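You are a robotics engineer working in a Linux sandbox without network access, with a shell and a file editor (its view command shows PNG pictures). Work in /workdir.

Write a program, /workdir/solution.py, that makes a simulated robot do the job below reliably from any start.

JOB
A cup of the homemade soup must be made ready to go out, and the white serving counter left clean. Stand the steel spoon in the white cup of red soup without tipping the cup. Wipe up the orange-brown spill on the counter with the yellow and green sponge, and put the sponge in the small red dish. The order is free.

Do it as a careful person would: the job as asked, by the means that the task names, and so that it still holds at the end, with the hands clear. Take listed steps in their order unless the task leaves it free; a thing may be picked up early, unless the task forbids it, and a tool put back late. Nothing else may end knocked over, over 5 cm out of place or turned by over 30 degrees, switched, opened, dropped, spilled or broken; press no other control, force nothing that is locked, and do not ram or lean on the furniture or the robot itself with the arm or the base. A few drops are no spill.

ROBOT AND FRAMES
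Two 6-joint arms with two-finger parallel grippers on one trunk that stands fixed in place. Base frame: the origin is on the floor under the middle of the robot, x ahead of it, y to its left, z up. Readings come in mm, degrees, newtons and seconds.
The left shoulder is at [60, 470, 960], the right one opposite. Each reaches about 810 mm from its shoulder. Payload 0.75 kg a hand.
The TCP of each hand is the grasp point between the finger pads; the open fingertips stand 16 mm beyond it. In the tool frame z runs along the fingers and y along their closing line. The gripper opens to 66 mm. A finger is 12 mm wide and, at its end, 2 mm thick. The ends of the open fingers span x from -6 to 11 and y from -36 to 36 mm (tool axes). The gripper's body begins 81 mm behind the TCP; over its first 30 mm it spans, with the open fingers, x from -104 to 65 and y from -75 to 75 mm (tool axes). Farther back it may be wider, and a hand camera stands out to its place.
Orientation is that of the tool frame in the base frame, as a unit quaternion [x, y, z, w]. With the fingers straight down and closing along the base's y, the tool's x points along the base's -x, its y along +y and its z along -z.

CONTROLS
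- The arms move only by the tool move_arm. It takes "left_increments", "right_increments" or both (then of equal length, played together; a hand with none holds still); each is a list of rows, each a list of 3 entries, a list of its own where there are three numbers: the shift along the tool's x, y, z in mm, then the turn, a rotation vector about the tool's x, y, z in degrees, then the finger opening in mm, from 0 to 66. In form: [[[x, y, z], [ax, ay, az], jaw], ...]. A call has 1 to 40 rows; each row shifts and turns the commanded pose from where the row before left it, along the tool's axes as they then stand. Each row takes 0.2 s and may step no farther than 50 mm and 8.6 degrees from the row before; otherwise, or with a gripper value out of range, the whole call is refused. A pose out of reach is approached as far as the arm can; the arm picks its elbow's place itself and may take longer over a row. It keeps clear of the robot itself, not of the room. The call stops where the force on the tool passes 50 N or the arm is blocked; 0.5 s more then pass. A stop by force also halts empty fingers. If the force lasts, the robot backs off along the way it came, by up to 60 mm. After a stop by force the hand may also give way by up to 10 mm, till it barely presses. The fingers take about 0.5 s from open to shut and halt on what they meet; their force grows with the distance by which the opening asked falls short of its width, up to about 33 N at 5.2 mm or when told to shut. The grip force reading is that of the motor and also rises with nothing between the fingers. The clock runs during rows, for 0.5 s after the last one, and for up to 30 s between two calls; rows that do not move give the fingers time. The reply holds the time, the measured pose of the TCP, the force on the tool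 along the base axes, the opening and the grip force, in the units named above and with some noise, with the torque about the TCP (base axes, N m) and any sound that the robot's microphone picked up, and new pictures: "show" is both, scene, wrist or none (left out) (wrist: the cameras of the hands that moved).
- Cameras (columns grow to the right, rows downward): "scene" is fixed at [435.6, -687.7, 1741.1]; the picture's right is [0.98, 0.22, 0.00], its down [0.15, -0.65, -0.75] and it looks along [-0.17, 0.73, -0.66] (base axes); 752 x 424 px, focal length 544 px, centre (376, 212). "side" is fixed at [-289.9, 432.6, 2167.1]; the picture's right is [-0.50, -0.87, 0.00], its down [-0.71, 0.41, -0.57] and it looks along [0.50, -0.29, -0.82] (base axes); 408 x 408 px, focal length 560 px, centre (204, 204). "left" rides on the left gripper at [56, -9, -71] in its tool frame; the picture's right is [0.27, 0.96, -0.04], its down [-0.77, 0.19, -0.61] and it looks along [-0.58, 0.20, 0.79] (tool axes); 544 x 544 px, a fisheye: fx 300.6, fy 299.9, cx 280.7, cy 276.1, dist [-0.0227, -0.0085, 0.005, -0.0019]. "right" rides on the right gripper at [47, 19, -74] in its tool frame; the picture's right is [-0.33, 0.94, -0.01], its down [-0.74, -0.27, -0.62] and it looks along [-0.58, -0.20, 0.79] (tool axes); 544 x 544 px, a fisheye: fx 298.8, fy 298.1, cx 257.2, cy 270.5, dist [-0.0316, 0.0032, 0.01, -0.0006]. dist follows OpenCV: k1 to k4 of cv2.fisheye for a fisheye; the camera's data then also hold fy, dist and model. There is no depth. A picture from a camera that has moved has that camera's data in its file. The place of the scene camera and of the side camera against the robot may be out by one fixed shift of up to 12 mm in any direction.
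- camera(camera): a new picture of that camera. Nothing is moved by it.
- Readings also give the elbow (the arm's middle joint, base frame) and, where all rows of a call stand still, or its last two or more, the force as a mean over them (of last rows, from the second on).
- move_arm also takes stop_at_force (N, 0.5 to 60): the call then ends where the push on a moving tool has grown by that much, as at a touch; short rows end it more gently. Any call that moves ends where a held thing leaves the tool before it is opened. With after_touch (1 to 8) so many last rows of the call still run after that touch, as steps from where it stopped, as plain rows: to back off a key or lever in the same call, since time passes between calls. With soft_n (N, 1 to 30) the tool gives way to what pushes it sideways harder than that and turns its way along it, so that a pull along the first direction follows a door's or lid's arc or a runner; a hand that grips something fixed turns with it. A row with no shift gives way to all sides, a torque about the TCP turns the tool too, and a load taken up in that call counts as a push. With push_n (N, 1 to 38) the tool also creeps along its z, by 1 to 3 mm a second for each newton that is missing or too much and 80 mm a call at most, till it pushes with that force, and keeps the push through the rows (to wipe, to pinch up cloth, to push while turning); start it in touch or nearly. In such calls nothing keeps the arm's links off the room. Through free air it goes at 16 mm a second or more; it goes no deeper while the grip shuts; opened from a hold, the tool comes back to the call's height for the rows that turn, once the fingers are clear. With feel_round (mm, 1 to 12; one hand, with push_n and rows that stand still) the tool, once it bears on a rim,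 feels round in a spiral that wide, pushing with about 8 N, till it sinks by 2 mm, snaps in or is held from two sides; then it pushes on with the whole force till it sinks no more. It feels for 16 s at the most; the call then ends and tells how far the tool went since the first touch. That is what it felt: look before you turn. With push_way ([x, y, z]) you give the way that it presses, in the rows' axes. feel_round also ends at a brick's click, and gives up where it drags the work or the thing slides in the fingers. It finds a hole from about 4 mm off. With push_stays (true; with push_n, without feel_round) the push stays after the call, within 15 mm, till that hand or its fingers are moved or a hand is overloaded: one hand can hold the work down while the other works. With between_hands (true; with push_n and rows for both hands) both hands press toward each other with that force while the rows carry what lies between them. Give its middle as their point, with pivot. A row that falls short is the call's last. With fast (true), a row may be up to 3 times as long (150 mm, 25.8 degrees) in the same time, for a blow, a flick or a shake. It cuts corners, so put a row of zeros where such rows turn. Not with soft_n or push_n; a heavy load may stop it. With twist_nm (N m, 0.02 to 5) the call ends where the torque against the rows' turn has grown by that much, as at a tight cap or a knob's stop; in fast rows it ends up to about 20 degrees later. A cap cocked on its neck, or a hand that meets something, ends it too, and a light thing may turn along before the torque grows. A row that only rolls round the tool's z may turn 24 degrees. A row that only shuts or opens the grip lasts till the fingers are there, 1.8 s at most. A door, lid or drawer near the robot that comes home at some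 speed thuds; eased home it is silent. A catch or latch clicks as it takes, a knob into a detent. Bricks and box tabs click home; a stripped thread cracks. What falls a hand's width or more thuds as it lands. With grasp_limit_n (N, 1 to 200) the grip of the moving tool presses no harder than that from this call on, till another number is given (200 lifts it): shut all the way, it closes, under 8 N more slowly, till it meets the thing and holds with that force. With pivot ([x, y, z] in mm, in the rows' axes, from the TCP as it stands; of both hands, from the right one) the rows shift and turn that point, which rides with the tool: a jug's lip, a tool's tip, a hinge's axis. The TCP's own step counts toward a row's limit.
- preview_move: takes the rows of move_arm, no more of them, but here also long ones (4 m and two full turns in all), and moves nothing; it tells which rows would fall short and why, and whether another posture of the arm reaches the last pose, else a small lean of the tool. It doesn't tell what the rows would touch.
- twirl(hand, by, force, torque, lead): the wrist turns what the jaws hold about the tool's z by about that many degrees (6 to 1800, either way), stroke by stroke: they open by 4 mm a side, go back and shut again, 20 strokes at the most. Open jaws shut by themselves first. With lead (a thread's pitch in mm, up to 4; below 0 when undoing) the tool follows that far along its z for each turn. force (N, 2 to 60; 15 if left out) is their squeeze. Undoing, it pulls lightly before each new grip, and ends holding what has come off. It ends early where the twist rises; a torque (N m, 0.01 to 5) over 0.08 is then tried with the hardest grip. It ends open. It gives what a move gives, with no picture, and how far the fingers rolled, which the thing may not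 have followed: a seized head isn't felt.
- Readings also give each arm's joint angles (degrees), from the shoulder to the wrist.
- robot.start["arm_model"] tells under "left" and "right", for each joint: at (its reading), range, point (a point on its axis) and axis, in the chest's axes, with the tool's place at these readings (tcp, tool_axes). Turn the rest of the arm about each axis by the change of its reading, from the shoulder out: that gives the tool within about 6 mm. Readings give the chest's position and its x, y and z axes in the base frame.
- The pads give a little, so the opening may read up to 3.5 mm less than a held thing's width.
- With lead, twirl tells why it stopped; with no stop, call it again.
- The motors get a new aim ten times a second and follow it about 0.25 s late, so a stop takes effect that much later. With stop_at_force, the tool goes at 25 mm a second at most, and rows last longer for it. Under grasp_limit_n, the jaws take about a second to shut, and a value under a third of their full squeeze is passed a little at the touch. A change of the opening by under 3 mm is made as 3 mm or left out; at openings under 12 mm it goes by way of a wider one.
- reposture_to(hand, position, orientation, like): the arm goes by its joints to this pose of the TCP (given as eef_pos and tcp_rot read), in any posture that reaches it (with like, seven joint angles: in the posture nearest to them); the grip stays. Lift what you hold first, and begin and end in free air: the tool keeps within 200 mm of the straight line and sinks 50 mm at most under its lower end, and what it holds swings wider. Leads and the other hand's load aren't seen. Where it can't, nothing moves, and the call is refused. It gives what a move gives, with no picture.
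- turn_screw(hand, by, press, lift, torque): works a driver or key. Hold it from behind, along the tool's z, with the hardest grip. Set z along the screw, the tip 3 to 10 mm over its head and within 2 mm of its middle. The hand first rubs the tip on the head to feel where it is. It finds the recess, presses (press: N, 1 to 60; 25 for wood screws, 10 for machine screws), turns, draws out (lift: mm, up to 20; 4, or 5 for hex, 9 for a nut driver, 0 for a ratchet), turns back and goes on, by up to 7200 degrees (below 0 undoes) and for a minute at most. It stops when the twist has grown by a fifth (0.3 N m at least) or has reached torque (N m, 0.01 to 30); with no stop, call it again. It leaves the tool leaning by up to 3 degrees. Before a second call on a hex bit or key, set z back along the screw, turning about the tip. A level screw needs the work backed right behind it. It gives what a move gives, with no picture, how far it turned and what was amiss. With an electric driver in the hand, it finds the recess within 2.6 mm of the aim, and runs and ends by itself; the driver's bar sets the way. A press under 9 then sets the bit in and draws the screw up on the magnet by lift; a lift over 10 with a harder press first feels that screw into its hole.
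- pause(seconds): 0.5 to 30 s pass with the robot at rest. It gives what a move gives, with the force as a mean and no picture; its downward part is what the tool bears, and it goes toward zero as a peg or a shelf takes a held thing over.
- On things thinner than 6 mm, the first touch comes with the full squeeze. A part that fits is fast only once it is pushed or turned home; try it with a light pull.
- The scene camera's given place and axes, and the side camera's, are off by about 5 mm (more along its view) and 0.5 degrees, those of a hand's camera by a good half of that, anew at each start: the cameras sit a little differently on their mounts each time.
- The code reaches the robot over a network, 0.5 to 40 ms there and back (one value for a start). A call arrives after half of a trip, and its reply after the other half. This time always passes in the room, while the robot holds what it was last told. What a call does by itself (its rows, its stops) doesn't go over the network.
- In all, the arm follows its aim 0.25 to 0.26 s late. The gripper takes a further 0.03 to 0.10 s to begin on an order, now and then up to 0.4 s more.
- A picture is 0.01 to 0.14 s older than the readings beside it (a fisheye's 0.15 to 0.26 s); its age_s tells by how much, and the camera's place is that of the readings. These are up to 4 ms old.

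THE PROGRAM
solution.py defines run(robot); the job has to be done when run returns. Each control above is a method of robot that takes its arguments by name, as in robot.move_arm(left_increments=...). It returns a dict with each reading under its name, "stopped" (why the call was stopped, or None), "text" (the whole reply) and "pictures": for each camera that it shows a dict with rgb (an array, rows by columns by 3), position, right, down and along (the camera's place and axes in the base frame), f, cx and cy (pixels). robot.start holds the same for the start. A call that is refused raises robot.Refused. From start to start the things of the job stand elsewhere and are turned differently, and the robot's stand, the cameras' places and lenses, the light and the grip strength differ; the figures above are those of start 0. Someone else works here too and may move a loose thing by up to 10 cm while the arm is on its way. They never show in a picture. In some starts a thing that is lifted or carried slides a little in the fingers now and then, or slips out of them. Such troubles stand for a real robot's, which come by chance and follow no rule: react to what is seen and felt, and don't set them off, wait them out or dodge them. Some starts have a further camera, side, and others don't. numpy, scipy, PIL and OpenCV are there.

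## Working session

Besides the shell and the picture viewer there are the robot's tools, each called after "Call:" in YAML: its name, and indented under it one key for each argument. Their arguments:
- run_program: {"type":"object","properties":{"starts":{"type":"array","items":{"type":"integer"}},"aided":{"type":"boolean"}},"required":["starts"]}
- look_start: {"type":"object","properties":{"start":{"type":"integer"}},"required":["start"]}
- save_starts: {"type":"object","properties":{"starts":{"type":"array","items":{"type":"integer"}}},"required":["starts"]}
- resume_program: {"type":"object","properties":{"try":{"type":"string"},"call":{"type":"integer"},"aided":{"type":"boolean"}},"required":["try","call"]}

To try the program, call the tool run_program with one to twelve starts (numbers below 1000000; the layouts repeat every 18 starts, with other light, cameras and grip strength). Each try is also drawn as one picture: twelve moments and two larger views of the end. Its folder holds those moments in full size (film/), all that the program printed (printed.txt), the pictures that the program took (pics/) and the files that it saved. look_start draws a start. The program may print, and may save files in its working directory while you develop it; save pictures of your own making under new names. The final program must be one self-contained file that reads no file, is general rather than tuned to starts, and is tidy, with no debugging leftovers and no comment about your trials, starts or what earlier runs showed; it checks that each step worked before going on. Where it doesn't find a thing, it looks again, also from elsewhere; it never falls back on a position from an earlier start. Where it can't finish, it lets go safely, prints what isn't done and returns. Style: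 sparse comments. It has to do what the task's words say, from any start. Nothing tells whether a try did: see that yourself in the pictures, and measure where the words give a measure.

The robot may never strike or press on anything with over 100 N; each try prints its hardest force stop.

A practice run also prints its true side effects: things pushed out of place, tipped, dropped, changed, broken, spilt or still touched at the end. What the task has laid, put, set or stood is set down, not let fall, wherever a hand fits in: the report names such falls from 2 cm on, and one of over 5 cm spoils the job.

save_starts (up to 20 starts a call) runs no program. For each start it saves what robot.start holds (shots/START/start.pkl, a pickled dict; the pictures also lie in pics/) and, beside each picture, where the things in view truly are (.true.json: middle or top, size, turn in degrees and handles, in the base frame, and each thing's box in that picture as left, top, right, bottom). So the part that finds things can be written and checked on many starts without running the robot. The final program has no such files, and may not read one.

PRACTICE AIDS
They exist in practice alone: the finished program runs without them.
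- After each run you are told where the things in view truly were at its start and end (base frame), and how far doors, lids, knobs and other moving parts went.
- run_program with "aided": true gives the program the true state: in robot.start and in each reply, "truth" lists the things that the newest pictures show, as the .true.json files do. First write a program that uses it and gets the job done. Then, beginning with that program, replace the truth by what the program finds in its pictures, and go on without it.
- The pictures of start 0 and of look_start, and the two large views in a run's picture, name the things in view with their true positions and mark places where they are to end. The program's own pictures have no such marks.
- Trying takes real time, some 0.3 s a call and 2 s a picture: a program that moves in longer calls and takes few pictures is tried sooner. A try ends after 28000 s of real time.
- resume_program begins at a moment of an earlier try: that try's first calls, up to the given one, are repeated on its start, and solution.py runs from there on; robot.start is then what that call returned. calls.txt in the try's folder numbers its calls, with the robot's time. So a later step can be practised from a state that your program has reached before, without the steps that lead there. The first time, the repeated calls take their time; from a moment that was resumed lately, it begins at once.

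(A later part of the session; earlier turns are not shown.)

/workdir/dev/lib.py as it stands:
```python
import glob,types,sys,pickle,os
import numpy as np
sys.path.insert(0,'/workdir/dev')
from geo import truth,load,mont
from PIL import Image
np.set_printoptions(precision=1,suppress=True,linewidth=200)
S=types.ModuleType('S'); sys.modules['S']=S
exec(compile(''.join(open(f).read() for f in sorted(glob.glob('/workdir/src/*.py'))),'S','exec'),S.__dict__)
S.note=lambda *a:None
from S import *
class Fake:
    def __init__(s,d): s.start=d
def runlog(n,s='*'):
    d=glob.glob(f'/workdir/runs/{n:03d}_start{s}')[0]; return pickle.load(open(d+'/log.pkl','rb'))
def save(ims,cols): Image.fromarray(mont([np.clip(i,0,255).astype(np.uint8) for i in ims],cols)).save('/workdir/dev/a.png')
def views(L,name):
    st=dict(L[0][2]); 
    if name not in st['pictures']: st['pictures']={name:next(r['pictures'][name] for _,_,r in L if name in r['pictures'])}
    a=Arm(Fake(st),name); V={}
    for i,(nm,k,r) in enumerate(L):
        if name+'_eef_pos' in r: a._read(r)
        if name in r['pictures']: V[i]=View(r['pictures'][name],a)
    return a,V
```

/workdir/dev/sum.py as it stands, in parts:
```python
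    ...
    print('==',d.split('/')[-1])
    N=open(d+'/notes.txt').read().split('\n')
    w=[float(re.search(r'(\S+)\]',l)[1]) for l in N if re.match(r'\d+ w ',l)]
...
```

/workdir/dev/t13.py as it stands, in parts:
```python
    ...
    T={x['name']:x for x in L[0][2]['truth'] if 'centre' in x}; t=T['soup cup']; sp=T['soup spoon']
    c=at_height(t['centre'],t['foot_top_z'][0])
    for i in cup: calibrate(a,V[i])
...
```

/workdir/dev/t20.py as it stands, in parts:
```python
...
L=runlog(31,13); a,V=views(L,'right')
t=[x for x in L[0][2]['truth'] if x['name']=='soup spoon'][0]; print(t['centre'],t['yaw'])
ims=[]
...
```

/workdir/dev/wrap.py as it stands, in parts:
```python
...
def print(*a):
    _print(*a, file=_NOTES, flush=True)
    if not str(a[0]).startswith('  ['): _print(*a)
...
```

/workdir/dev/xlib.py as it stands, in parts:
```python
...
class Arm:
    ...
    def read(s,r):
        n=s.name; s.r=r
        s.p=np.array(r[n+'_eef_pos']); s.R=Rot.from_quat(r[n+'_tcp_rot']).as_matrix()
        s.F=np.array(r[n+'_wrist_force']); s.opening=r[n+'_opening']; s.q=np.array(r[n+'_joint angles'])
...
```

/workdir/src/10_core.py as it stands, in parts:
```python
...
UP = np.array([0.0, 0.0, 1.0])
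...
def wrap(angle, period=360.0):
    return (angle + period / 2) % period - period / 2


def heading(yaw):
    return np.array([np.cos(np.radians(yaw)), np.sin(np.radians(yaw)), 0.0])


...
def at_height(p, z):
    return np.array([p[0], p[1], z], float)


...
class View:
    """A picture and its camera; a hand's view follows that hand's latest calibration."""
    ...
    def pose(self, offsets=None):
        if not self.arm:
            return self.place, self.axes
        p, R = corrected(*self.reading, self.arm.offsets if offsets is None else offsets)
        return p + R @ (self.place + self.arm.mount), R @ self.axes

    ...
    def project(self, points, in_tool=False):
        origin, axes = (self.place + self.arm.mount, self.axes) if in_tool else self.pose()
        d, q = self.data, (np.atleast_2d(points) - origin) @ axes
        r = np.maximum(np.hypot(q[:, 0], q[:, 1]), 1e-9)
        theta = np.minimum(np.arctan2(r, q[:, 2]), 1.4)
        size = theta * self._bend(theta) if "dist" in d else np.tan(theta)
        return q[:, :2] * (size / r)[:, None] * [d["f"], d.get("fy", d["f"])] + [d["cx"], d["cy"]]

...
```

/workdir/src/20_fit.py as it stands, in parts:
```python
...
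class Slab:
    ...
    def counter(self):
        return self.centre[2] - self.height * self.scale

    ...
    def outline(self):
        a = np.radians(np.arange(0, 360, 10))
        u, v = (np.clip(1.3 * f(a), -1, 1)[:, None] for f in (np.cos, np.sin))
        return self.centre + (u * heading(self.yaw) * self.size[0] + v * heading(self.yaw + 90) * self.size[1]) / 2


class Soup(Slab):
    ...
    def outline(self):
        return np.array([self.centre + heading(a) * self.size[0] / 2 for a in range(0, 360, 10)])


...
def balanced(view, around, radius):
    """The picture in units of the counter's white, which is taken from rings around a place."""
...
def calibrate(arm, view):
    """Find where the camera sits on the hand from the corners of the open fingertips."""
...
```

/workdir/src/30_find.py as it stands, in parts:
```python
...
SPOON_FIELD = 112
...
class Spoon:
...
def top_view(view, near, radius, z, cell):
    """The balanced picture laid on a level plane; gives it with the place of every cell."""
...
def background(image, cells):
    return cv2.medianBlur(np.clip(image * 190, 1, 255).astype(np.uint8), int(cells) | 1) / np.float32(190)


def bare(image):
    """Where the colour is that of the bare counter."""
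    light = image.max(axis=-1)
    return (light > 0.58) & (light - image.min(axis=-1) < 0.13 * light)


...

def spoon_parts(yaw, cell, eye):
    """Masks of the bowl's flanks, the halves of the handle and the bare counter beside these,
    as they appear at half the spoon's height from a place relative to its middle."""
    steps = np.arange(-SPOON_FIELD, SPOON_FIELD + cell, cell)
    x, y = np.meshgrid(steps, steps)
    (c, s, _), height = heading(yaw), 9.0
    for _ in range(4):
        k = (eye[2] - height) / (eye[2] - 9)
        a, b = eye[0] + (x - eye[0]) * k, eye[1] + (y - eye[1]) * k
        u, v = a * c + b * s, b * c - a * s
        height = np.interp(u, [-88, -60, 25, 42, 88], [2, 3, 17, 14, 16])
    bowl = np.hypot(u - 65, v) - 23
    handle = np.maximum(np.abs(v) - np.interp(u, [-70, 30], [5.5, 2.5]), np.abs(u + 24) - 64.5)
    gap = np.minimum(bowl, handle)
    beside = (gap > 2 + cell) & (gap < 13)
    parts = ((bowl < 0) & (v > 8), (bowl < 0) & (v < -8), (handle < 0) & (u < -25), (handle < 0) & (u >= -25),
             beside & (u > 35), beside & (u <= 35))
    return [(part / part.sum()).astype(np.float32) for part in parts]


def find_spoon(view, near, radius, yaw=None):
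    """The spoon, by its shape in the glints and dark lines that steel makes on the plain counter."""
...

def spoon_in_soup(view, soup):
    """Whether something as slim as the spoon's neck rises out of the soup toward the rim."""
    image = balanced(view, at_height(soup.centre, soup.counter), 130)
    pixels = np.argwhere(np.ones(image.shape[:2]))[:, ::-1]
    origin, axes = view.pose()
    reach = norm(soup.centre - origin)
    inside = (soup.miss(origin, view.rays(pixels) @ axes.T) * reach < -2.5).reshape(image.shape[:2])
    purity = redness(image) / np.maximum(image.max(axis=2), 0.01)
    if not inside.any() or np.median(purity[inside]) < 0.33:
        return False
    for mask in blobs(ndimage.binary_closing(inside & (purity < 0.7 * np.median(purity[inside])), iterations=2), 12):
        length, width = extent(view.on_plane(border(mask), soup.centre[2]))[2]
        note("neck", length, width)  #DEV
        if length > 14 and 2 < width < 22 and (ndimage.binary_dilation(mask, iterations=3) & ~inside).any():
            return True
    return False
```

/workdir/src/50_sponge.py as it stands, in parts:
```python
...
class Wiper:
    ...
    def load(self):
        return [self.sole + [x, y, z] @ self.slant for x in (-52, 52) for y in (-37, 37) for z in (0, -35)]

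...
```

View /workdir/dev/a.png

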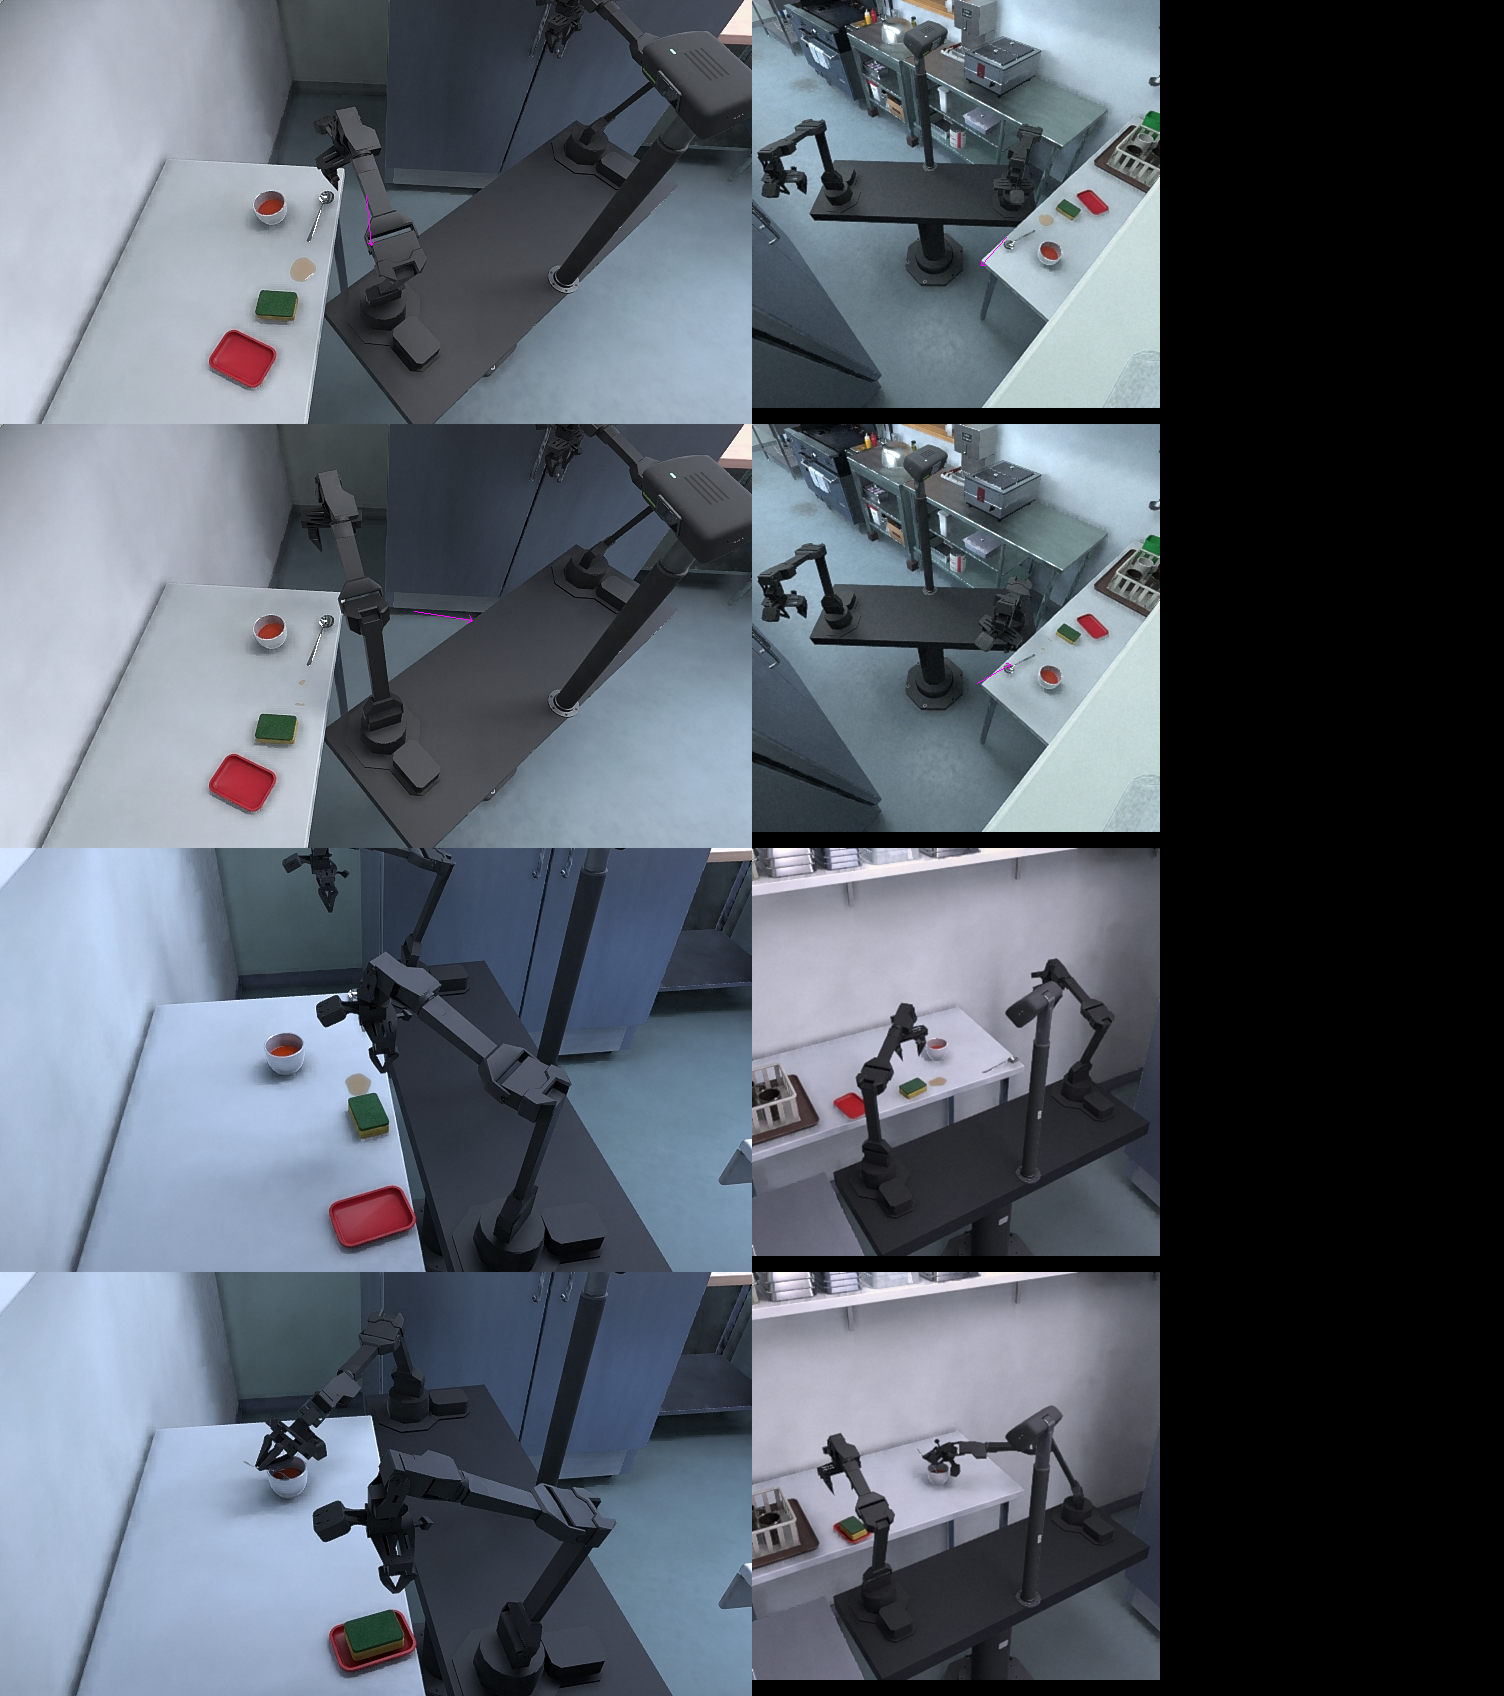

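```bash
cd /workdir/dev && nproc && cat > mkset.py <<'E'
from lib import *
import re
out=[]
for d in sorted(glob.glob('/workdir/runs/02[6-9]_*')+glob.glob('/workdir/runs/03*')):
    if not os.path.exists(d+'/log.pkl') or not os.path.exists(d+'/notes.txt'): continue
    L=pickle.load(open(d+'/log.pkl','rb')); N=open(d+'/notes.txt').read().split('\n')
    offs={}
    for l in N:
        m=re.match(r'(\d+) (cup|dish|sponge) \d \[.*?\] \S+ \[.*?\] \[(.*?)\] miss (\S+)',l)
        if m and float(m[4])<1.6: offs[int(m[1])]=np.array(m[3].split(),float)
    ids=[int(l.split()[0]) for l in N if re.match(r'\d+ spoon',l)]
    for name in ('left','right'):
        try: a,V=views(L,name)
        except Exception as e: continue
        o=np.zeros(6)
        for i in sorted(V):
            o=offs.get(i,o)
            if V[i].opening>60: calibrate(a,V[i])
            t=[t for t in L[i][2].get('truth') or [] if t['name']=='soup spoon' and 'centre' in t]
            if i in ids and t and t[0].get('tilt',0)<15:
                out.append(dict(tag=d.split('/')[-1][1:].replace('start','')+':%d'%i,pic=V[i].data,reading=V[i].reading,opening=V[i].opening,offsets=o,mount=a.mount.copy(),t=t[0]))
pickle.dump(out,open('handset.pkl','wb')); print(len(out))
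E
python3 mkset.py
cat > t22.py <<'E'
from lib import *
from types import SimpleNamespace as NS
from multiprocessing import Pool
cv2.setNumThreads(1)
D=pickle.load(open('handset.pkl','rb'))
def one(k):
    d=D[k]; a=NS(reading=d['reading'],opening=d['opening'],offsets=d['offsets'],mount=d['mount']); v=View(d['pic'],a); a.lens=v; t=d['t']
    c=at_height(t['centre'],t['foot_top_z'][0]); h=v.pose()[0][2]-c[2]; rng=np.random.default_rng(k)
    if h>190: sp=find_spoon(v,c+heading(rng.uniform(0,360))*50,130)
    else: sp=find_spoon(v,c+heading(rng.uniform(0,360))*5,16,t['yaw']+3)
    im,pl=top_view(v,c,110,c[2]+9,1.0); im=np.clip(im*200,0,255).astype(np.uint8).copy()
    if not sp: return '%s h%d None'%(d['tag'],h),im,None
    e=sp.centre-c
    f=lambda p:tuple(np.round((p-c)[:2]+110).astype(int))
    cv2.circle(im,f(sp.centre+heading(sp.yaw)*65),23,(255,0,255)); cv2.line(im,f(sp.centre-heading(sp.yaw)*88),f(sp.centre+heading(sp.yaw)*42),(255,0,255))
    cv2.putText(im,d['tag'],(2,12),0,.4,(255,255,0))
    r=(e@heading(t['yaw']),e@heading(t['yaw']+90),wrap(sp.yaw-t['yaw']),sp.score)
    return '%s h%d %.0f %.0f %.0f %.2f'%(d['tag'],h,*r),im,r
R=Pool(2).map(one,range(len(D)))
for i in range(0,len(R),4): print(' | '.join(r[0].ljust(34) for r in R[i:i+4]))
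save([r[1] for r in R][:56],8)
E
time python3 t22.py
```

```text
2
77
31_10:96 h218 6 -1 1 0.58          | 31_10:99 h228 2 -3 0 0.55          | 31_10:102 h121 2 -1 -1 0.55        | 31_10:105 h114 2 -2 -1 0.53       
31_12:118 h223 -0 -3 1 0.68        | 31_12:121 h143 -10 -2 3 0.57       | 31_12:125 h122 -10 -1 2 0.56       | 31_13:111 h223 -9 -1 4 0.42       
31_13:114 h142 -18 1 6 0.27        | 31_13:119 h130 13 -1 7 0.29        | 31_13:124 h224 -4 -1 4 0.48        | 31_13:127 h152 -15 0 6 0.34       
31_13:131 h128 None                | 31_13:136 h223 -0 -1 5 0.47        | 31_13:139 h150 -10 -0 5 0.44       | 31_13:144 h125 12 -1 7 0.30       
31_13:149 h224 -1 -2 4 0.48        | 31_13:152 h152 -9 -1 5 0.46        | 31_13:157 h129 None                | 31_13:162 h219 -8 -2 5 0.48       
31_13:165 h151 -15 1 5 0.34        | 31_13:169 h130 -11 2 7 0.25        | 31_13:174 h219 -2 -2 5 0.49        | 31_13:177 h149 -11 0 7 0.33       
31_13:182 h123 12 1 7 0.28         | 31_13:187 h224 -1 -2 4 0.49        | 31_13:190 h150 -11 0 6 0.39        | 31_13:193 h128 10 0 7 0.26        
31_13:199 h224 -1 -1 5 0.50        | 31_13:202 h151 -13 1 5 0.38        | 31_13:205 h128 9 1 7 0.26          | 31_14:188 h228 -3 -8 -1 0.60      
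31_14:191 h135 -9 -6 -2 0.53       | 31_14:194 h124 -1 -6 -3 0.53       | 31_16:91 h217 -14 -2 -2 0.50       | 31_16:94 h138 -14 1 -4 0.31       
31_16:99 h115 -19 -1 -4 0.40       | 31_17:182 h219 3 -2 0 0.55         | 31_17:185 h129 6 -3 -2 0.47        | 31_17:188 h122 8 -2 -3 0.46       
31_4:86 h226 None                  | 31_4:93 h225 None                  | 31_4:96 h221 None                  | 31_4:104 h224 -3 1 2 0.52         
31_4:107 h127 -1 3 2 0.54          | 31_4:110 h114 -1 3 3 0.53          | 31_5:125 h231 3 1 -1 0.57          | 31_5:128 h142 -6 4 1 0.63         
31_5:133 h124 -7 3 1 0.59          | 31_6:181 h200 13 3 1 0.47          | 31_6:184 h228 4 5 1 0.73           | 31_6:187 h147 1 4 0 0.70          
31_6:192 h119 1 4 0 0.69           | 31_6:213 h215 2 3 1 0.76           | 31_6:216 h152 -0 4 0 0.72          | 31_6:220 h125 2 4 0 0.70          
31_7:179 h220 16 3 2 0.43          | 31_7:182 h147 5 5 3 0.65           | 31_7:187 h116 4 4 4 0.52           | 31_8:187 h230 -27 -13 -173 0.26   
31_8:203 h239 -13 -8 3 0.52        | 31_8:206 h231 -16 -8 4 0.47        | 31_8:209 h149 None                 | 31_8:215 h238 -11 -10 1 0.47      
31_8:218 h244 3 -12 0 0.64         | 31_8:221 h145 -11 -8 4 0.63        | 31_8:224 h134 -11 -9 4 0.63        | 31_9:196 h215 8 2 2 0.54          
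31_9:199 h215 11 0 2 0.48          | 31_9:202 h137 -2 2 2 0.39          | 31_9:206 h115 -6 2 1 0.40          | 31_9:357 h192 11 -3 -1 0.26       
31_9:362 h215 None                 | 31_9:369 h208 0 -3 -2 0.42         | 31_9:372 h191 10 -4 -3 0.25        | 31_9:380 h211 0 -2 2 0.41         
31_9:385 h189 None                
real	0m15.943s
user	0m29.075s
sys	0m0.347s
```

View /workdir/dev/a.png

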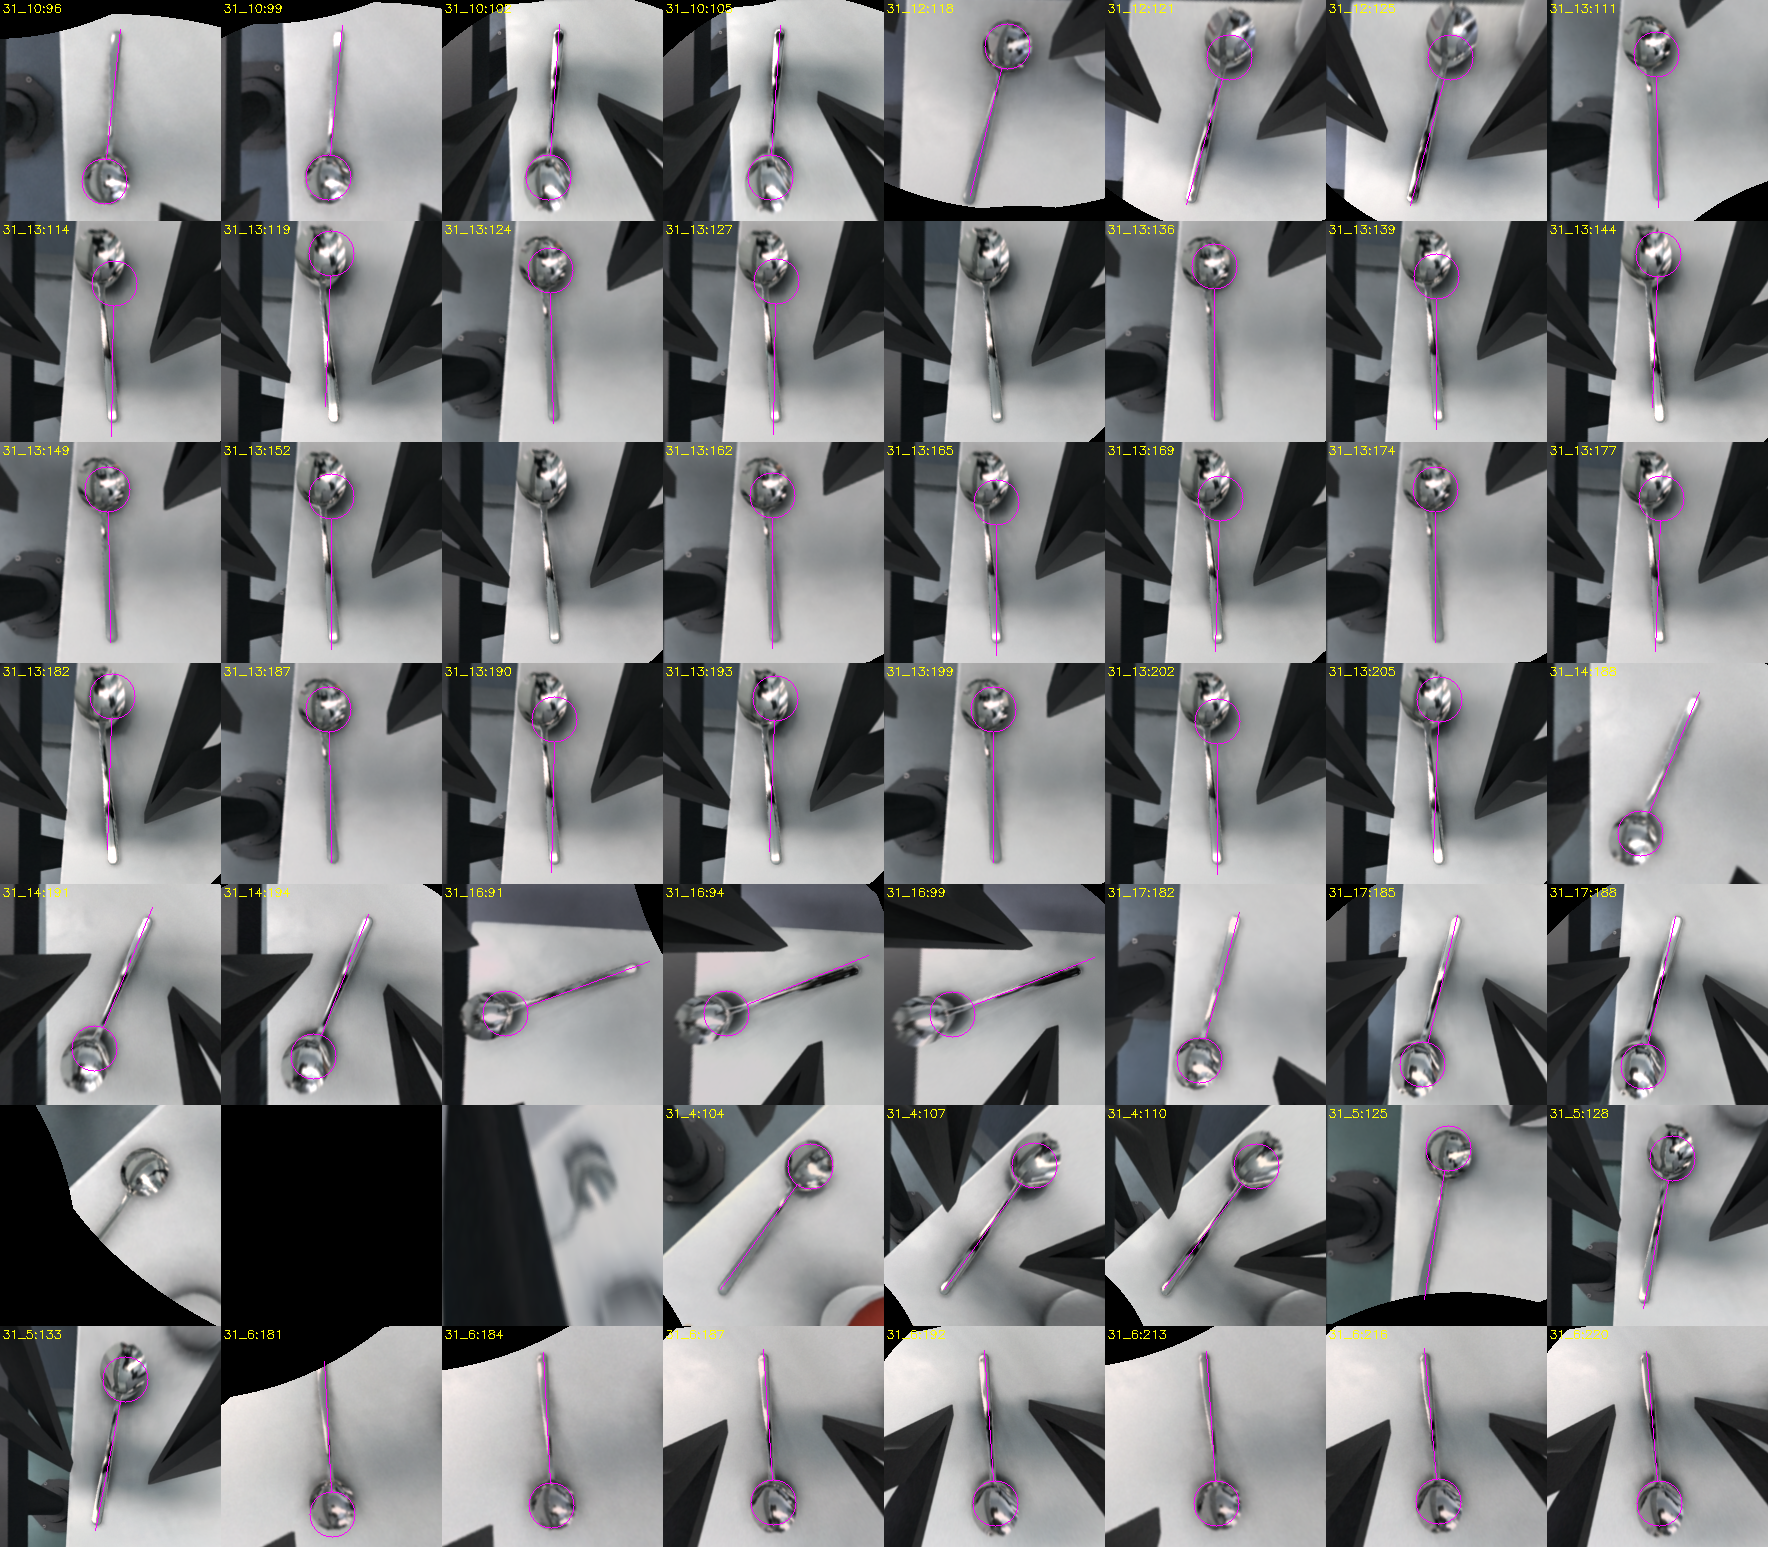

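```bash
cd /workdir/dev && cat > t23.py <<'E'
from lib import *
from types import SimpleNamespace as NS
D=pickle.load(open('handset.pkl','rb'))
ims=[]
for d in D:
    if d['tag'].startswith('31_13') and int(d['tag'].split(':')[1])>120: continue
    a=NS(reading=d['reading'],opening=d['opening'],offsets=d['offsets'],mount=d['mount']); view=View(d['pic'],a); t=d['t']
    c=at_height(t['centre'],t['foot_top_z'][0]); h=view.pose()[0][2]-c[2]
    u, v = np.meshgrid(np.arange(-120, 40, 0.5), np.arange(-20, 20.1, 0.5))
    pts=c+u[...,None]*heading(t['yaw'])+v[...,None]*heading(t['yaw']+90)+np.interp(u, [-88, -60, 25, 42, 88], [2, 3, 17, 14, 16])[...,None]*UP
    g=cv2.remap(balanced(view,c,130).mean(axis=2),view.project(pts.reshape(-1,3)).astype(np.float32).reshape(*u.shape,2),None,cv2.INTER_LINEAR)
    e=np.hypot(*np.gradient(g,0.5))
    im=np.dstack([np.r_[g*200,np.clip(e/0.08,0,1)*255]]*3).astype(np.float32); im=np.clip(im,0,255).astype(np.uint8); cv2.putText(im,d['tag']+' h%d'%h,(2,12),0,.4,(255,255,0)); ims.append(im)
save(ims[:45],5)
E
python3 t23.py
```

```text
(no output)
```

View /workdir/dev/a.png

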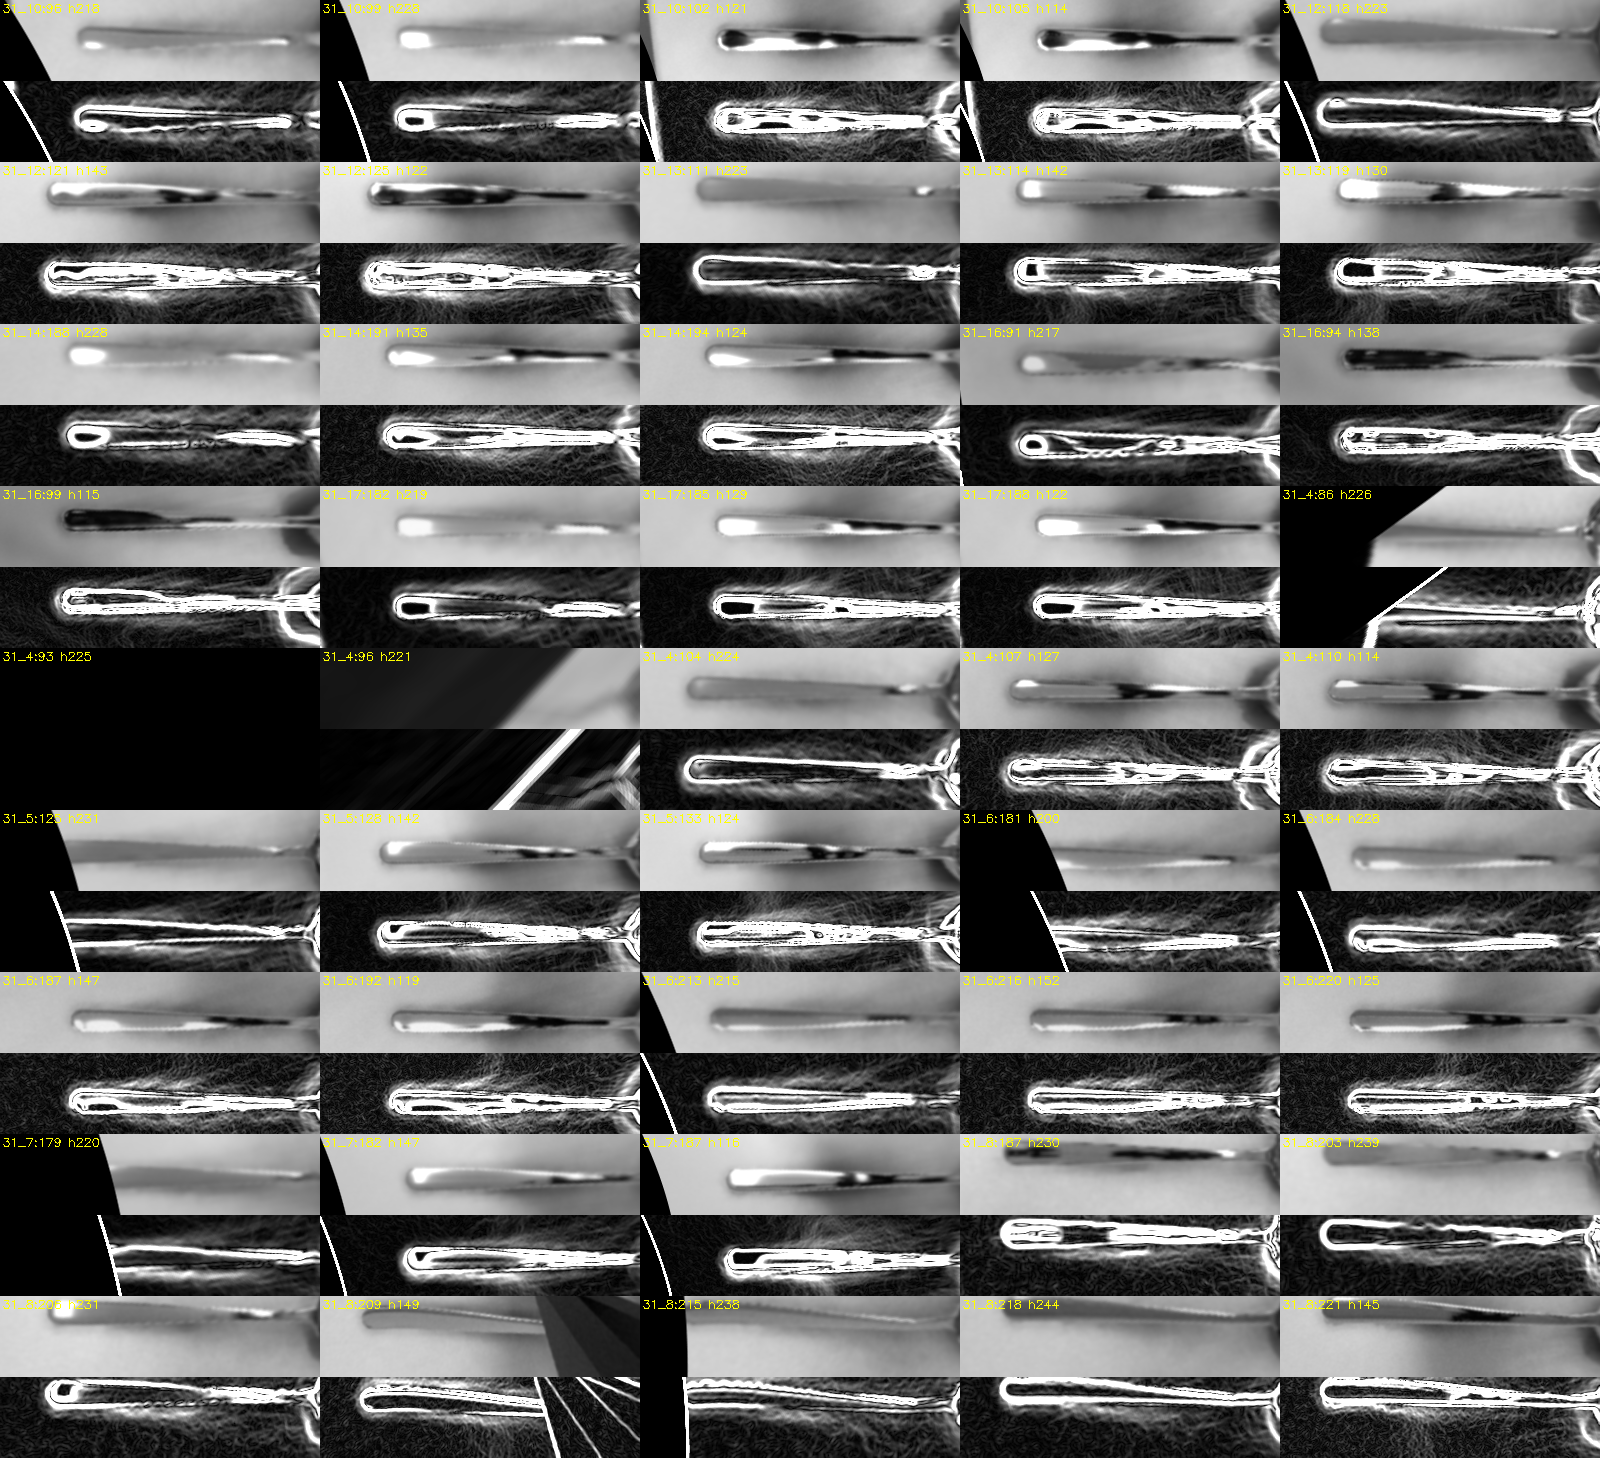

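```bash
cd /workdir && cp -r src src_r31 && python3 - <<'E'
import re
p='src/30_find.py'; s=open(p).read()
a=s.index('def spoon_parts'); b=s.index('def spoon_in_soup')
new='''def spoon_height(along):
    return np.interp(along, [-88, -60, 25, 42, 88], [2, 3, 17, 14, 16])


def off_handle(along, across):
    """The distance of places, given from the spoon's middle, outside its handle's outline."""
    return np.hypot(along - np.clip(along, -84, 42), across) - np.interp(along, [-84, -65, 25], [4.7, 5.5, 2.6])


def spoon_parts(yaw, cell, eye):
    """Masks of the bowl's flanks, the halves of the handle and the bare counter beside these,
    as they appear at half the spoon's height from a place relative to its middle."""
    steps = np.arange(-SPOON_FIELD, SPOON_FIELD + cell, cell)
    x, y = np.meshgrid(steps, steps)
    (c, s, _), height = heading(yaw), 9.0
    for _ in range(4):
        k = (eye[2] - height) / (eye[2] - 9)
        a, b = eye[0] + (x - eye[0]) * k, eye[1] + (y - eye[1]) * k
        u, v = a * c + b * s, b * c - a * s
        height = spoon_height(u)
    bowl, handle = np.hypot(u - 65, v) - 23, off_handle(u, v)
    gap = np.minimum(bowl, handle)
    beside = (gap > 2 + cell) & (gap < 13)
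    parts = ((bowl < 0) & (v > 8), (bowl < 0) & (v < -8), (handle < 0) & (u < -25), (handle < 0) & (u >= -25),
             beside & (u > 35), beside & (u <= 35))
    return [(part / part.sum()).astype(np.float32) for part in parts]


def find_spoon(view, near, radius):
    """The spoon, by its shape in the glints and dark lines that steel makes on the plain counter."""
    cell = 2.0
    image, places = top_view(view, near, radius + SPOON_FIELD, near[2] + 9, cell)
    plain = background(image, 70 / cell)
    grey = image.mean(axis=2) / plain.mean(axis=2)
    detail = cv2.GaussianBlur(np.abs(grey - cv2.GaussianBlur(grey, (0, 0), 3.5 / cell)), (0, 0), 1.2 / cell)
    marks = np.clip(np.maximum((detail - 0.012) / 0.05, (np.abs(grey - 1) - 0.15) / 0.2), 0, 1).astype(np.float32)
    foreign = ~bare(plain) | (np.ptp(image / plain, axis=2) > 0.2) | (image.max(axis=2) == 0)
    foreign |= ndimage.binary_opening(image.max(axis=2) < 0.4, np.ones((int(26 / cell),) * 2))
    steel, cluttered = marks * ~foreign, np.where(foreign, np.float32(0.7), marks)
    best, eye, half = None, view.pose()[0] - near, int(SPOON_FIELD / cell)
    for yaw in np.arange(0, 360, 5.0):
        left, right, end, neck, round_bowl, round_handle = (
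            cv2.matchTemplate(source, part, cv2.TM_CCORR)
            for source, part in zip([steel] * 4 + [cluttered] * 2, spoon_parts(yaw, cell, eye)))
        parts = np.array([np.minimum(left, right) - round_bowl, end - round_handle, neck - round_handle])
        score = np.minimum((parts.mean(axis=0) + parts.min(axis=0)) / 2, 1.5 * parts[0])
        i, j = np.unravel_index(np.argmax(score), score.shape)
        if best is None or score[i, j] > best.score:
            best = Spoon(at_height(places[i + half, j + half], near[2]), yaw, score[i, j])
    return best if best.score > 0.25 else None


def trace_handle(view, near, yaw):
    """The spoon's exact place, from the outline of its handle in a near view."""
    u, v = np.meshgrid(np.arange(-125, 41, 0.5), np.arange(-30, 30.1, 0.5))
    inner = np.s_[36:-36, 54:-54]
    gap, cap = off_handle(u, v)[inner], u[inner] < -85
    line, beside = np.abs(gap) < 0.8, (gap > 2.5) & (gap < 6)
    kernels = [((line & part) / (line & part).sum() - (beside & part) / (beside & part).sum()).astype(np.float32)
               for part in (cap, ~cap & (v[inner] > 0), ~cap & (v[inner] < 0))]
    grey, best = balanced(view, near, 130).mean(axis=2), None
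    for angle in yaw + np.arange(-9, 9.5, 1.0):
        places = near + u[..., None] * heading(angle) + v[..., None] * heading(angle + 90)
        pixels = view.project((places + spoon_height(u)[..., None] * UP).reshape(-1, 3))
        strip = cv2.remap(grey, pixels.astype(np.float32).reshape(*u.shape, 2), None, cv2.INTER_LINEAR)
        edges = np.minimum(np.hypot(*np.gradient(strip)) / 0.04, 1)
        parts = np.array([cv2.matchTemplate(edges, kernel, cv2.TM_CCORR) for kernel in kernels])
        score = (parts.mean(axis=0) + parts.min(axis=0)) / 2
        i, j = np.unravel_index(np.argmax(score), score.shape)
        if best is None or score[i, j] > best.score:
            best = Spoon(near + (heading(angle) * (j - 54) + heading(angle + 90) * (i - 36)) / 2, angle, score[i, j])
    return best if best.score > 0.3 else None


'''
open(p,'w').write(s[:a]+new+s[b:])
E
cd dev && python3 - <<'E'
s=open('t22.py').read()
s=s.replace("    if h>190: sp=find_spoon(v,c+heading(rng.uniform(0,360))*50,130)\n    else: sp=find_spoon(v,c+heading(rng.uniform(0,360))*5,16,t['yaw']+3)",
"""    if h>190:
        sp=find_spoon(v,c+heading(rng.uniform(0,360))*50,130); sp=sp and trace_handle(v,sp.centre,sp.yaw)
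    else: sp=trace_handle(v,c+heading(t['yaw'])*OFF+heading(rng.uniform(0,360))*5,t['yaw']+3)""").replace("def one","OFF=float(sys.argv[1]) if len(sys.argv)>1 else 0\ndef one")
open('t22.py','w').write(s)
E
time python3 t22.py
```

```text
31_10:96 h218 6 -1 1 0.38          | 31_10:99 h228 6 0 2 0.31           | 31_10:102 h121 5 0 1 0.42          | 31_10:105 h114 5 0 1 0.41         
31_12:118 h223 -13 -3 0 0.39       | 31_12:121 h143 -10 -2 0 0.39       | 31_12:125 h122 -9 -2 0 0.44        | 31_13:111 h223 None               
31_13:114 h142 -4 -5 0 0.46        | 31_13:119 h130 -4 -5 0 0.51        | 31_13:124 h224 -4 -5 0 0.34        | 31_13:127 h152 -4 -5 0 0.43       
31_13:131 h128 -5 -4 0 0.47        | 31_13:136 h223 -4 -5 0 0.33        | 31_13:139 h150 -4 -5 0 0.43        | 31_13:144 h125 -4 -5 1 0.52       
31_13:149 h224 -4 -5 0 0.34        | 31_13:152 h152 -4 -5 0 0.42        | 31_13:157 h129 -4 -5 0 0.47        | 31_13:162 h219 -4 -5 0 0.31       
31_13:165 h151 -4 -5 0 0.42        | 31_13:169 h130 -5 -5 0 0.43        | 31_13:174 h219 -5 -5 0 0.31        | 31_13:177 h149 -4 -5 0 0.44       
31_13:182 h123 -4 -5 1 0.50        | 31_13:187 h224 -4 -5 0 0.36        | 31_13:190 h150 -4 -5 0 0.45        | 31_13:193 h128 -5 -5 0 0.49       
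31_13:199 h224 -4 -5 0 0.34        | 31_13:202 h151 -4 -5 0 0.43        | 31_13:205 h128 -4 -5 1 0.49        | 31_14:188 h228 None               
31_14:191 h135 0 -3 1 0.43         | 31_14:194 h124 1 -3 1 0.43         | 31_16:91 h217 1 -0 0 0.55          | 31_16:94 h138 1 -2 1 0.52         
31_16:99 h115 -4 -2 1 0.46         | 31_17:182 h219 5 2 2 0.32          | 31_17:185 h129 5 1 1 0.44          | 31_17:188 h122 5 0 1 0.46         
31_4:86 h226 None                  | 31_4:93 h225 None                  | 31_4:96 h221 None                  | 31_4:104 h224 None                
31_4:107 h127 -9 2 0 0.36          | 31_4:110 h114 -10 2 0 0.35         | 31_5:125 h231 2 1 0 0.39           | 31_5:128 h142 -3 1 -1 0.48        
31_5:133 h124 -2 1 0 0.48          | 31_6:181 h200 14 1 1 0.33          | 31_6:184 h228 4 6 2 0.45           | 31_6:187 h147 4 6 2 0.40          
31_6:192 h119 3 6 1 0.39           | 31_6:213 h215 3 4 1 0.50           | 31_6:216 h152 3 4 0 0.41           | 31_6:220 h125 3 4 0 0.42          
31_7:179 h220 None                 | 31_7:182 h147 11 2 -2 0.46         | 31_7:187 h116 11 2 -1 0.46         | 31_8:187 h230 -30 -10 177 0.35    
31_8:203 h239 -11 -10 0 0.46       | 31_8:206 h231 -8 -11 0 0.39        | 31_8:209 h149 -11 -5 3 0.33        | 31_8:215 h238 -9 -8 3 0.30        
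31_8:218 h244 -11 -12 2 0.58       | 31_8:221 h145 -11 -11 2 0.51       | 31_8:224 h134 -11 -10 2 0.51       | 31_9:196 h215 None                
31_9:199 h215 None                 | 31_9:202 h137 -5 -2 -1 0.35        | 31_9:206 h115 -4 -2 1 0.36         | 31_9:357 h192 None                
31_9:362 h215 None                 | 31_9:369 h208 -11 -8 -5 0.35       | 31_9:372 h191 None                 | 31_9:380 h211 -9 6 6 0.31         
31_9:385 h189 11 -5 1 0.30        
real	0m12.431s
user	0m22.164s
sys	0m0.397s
```

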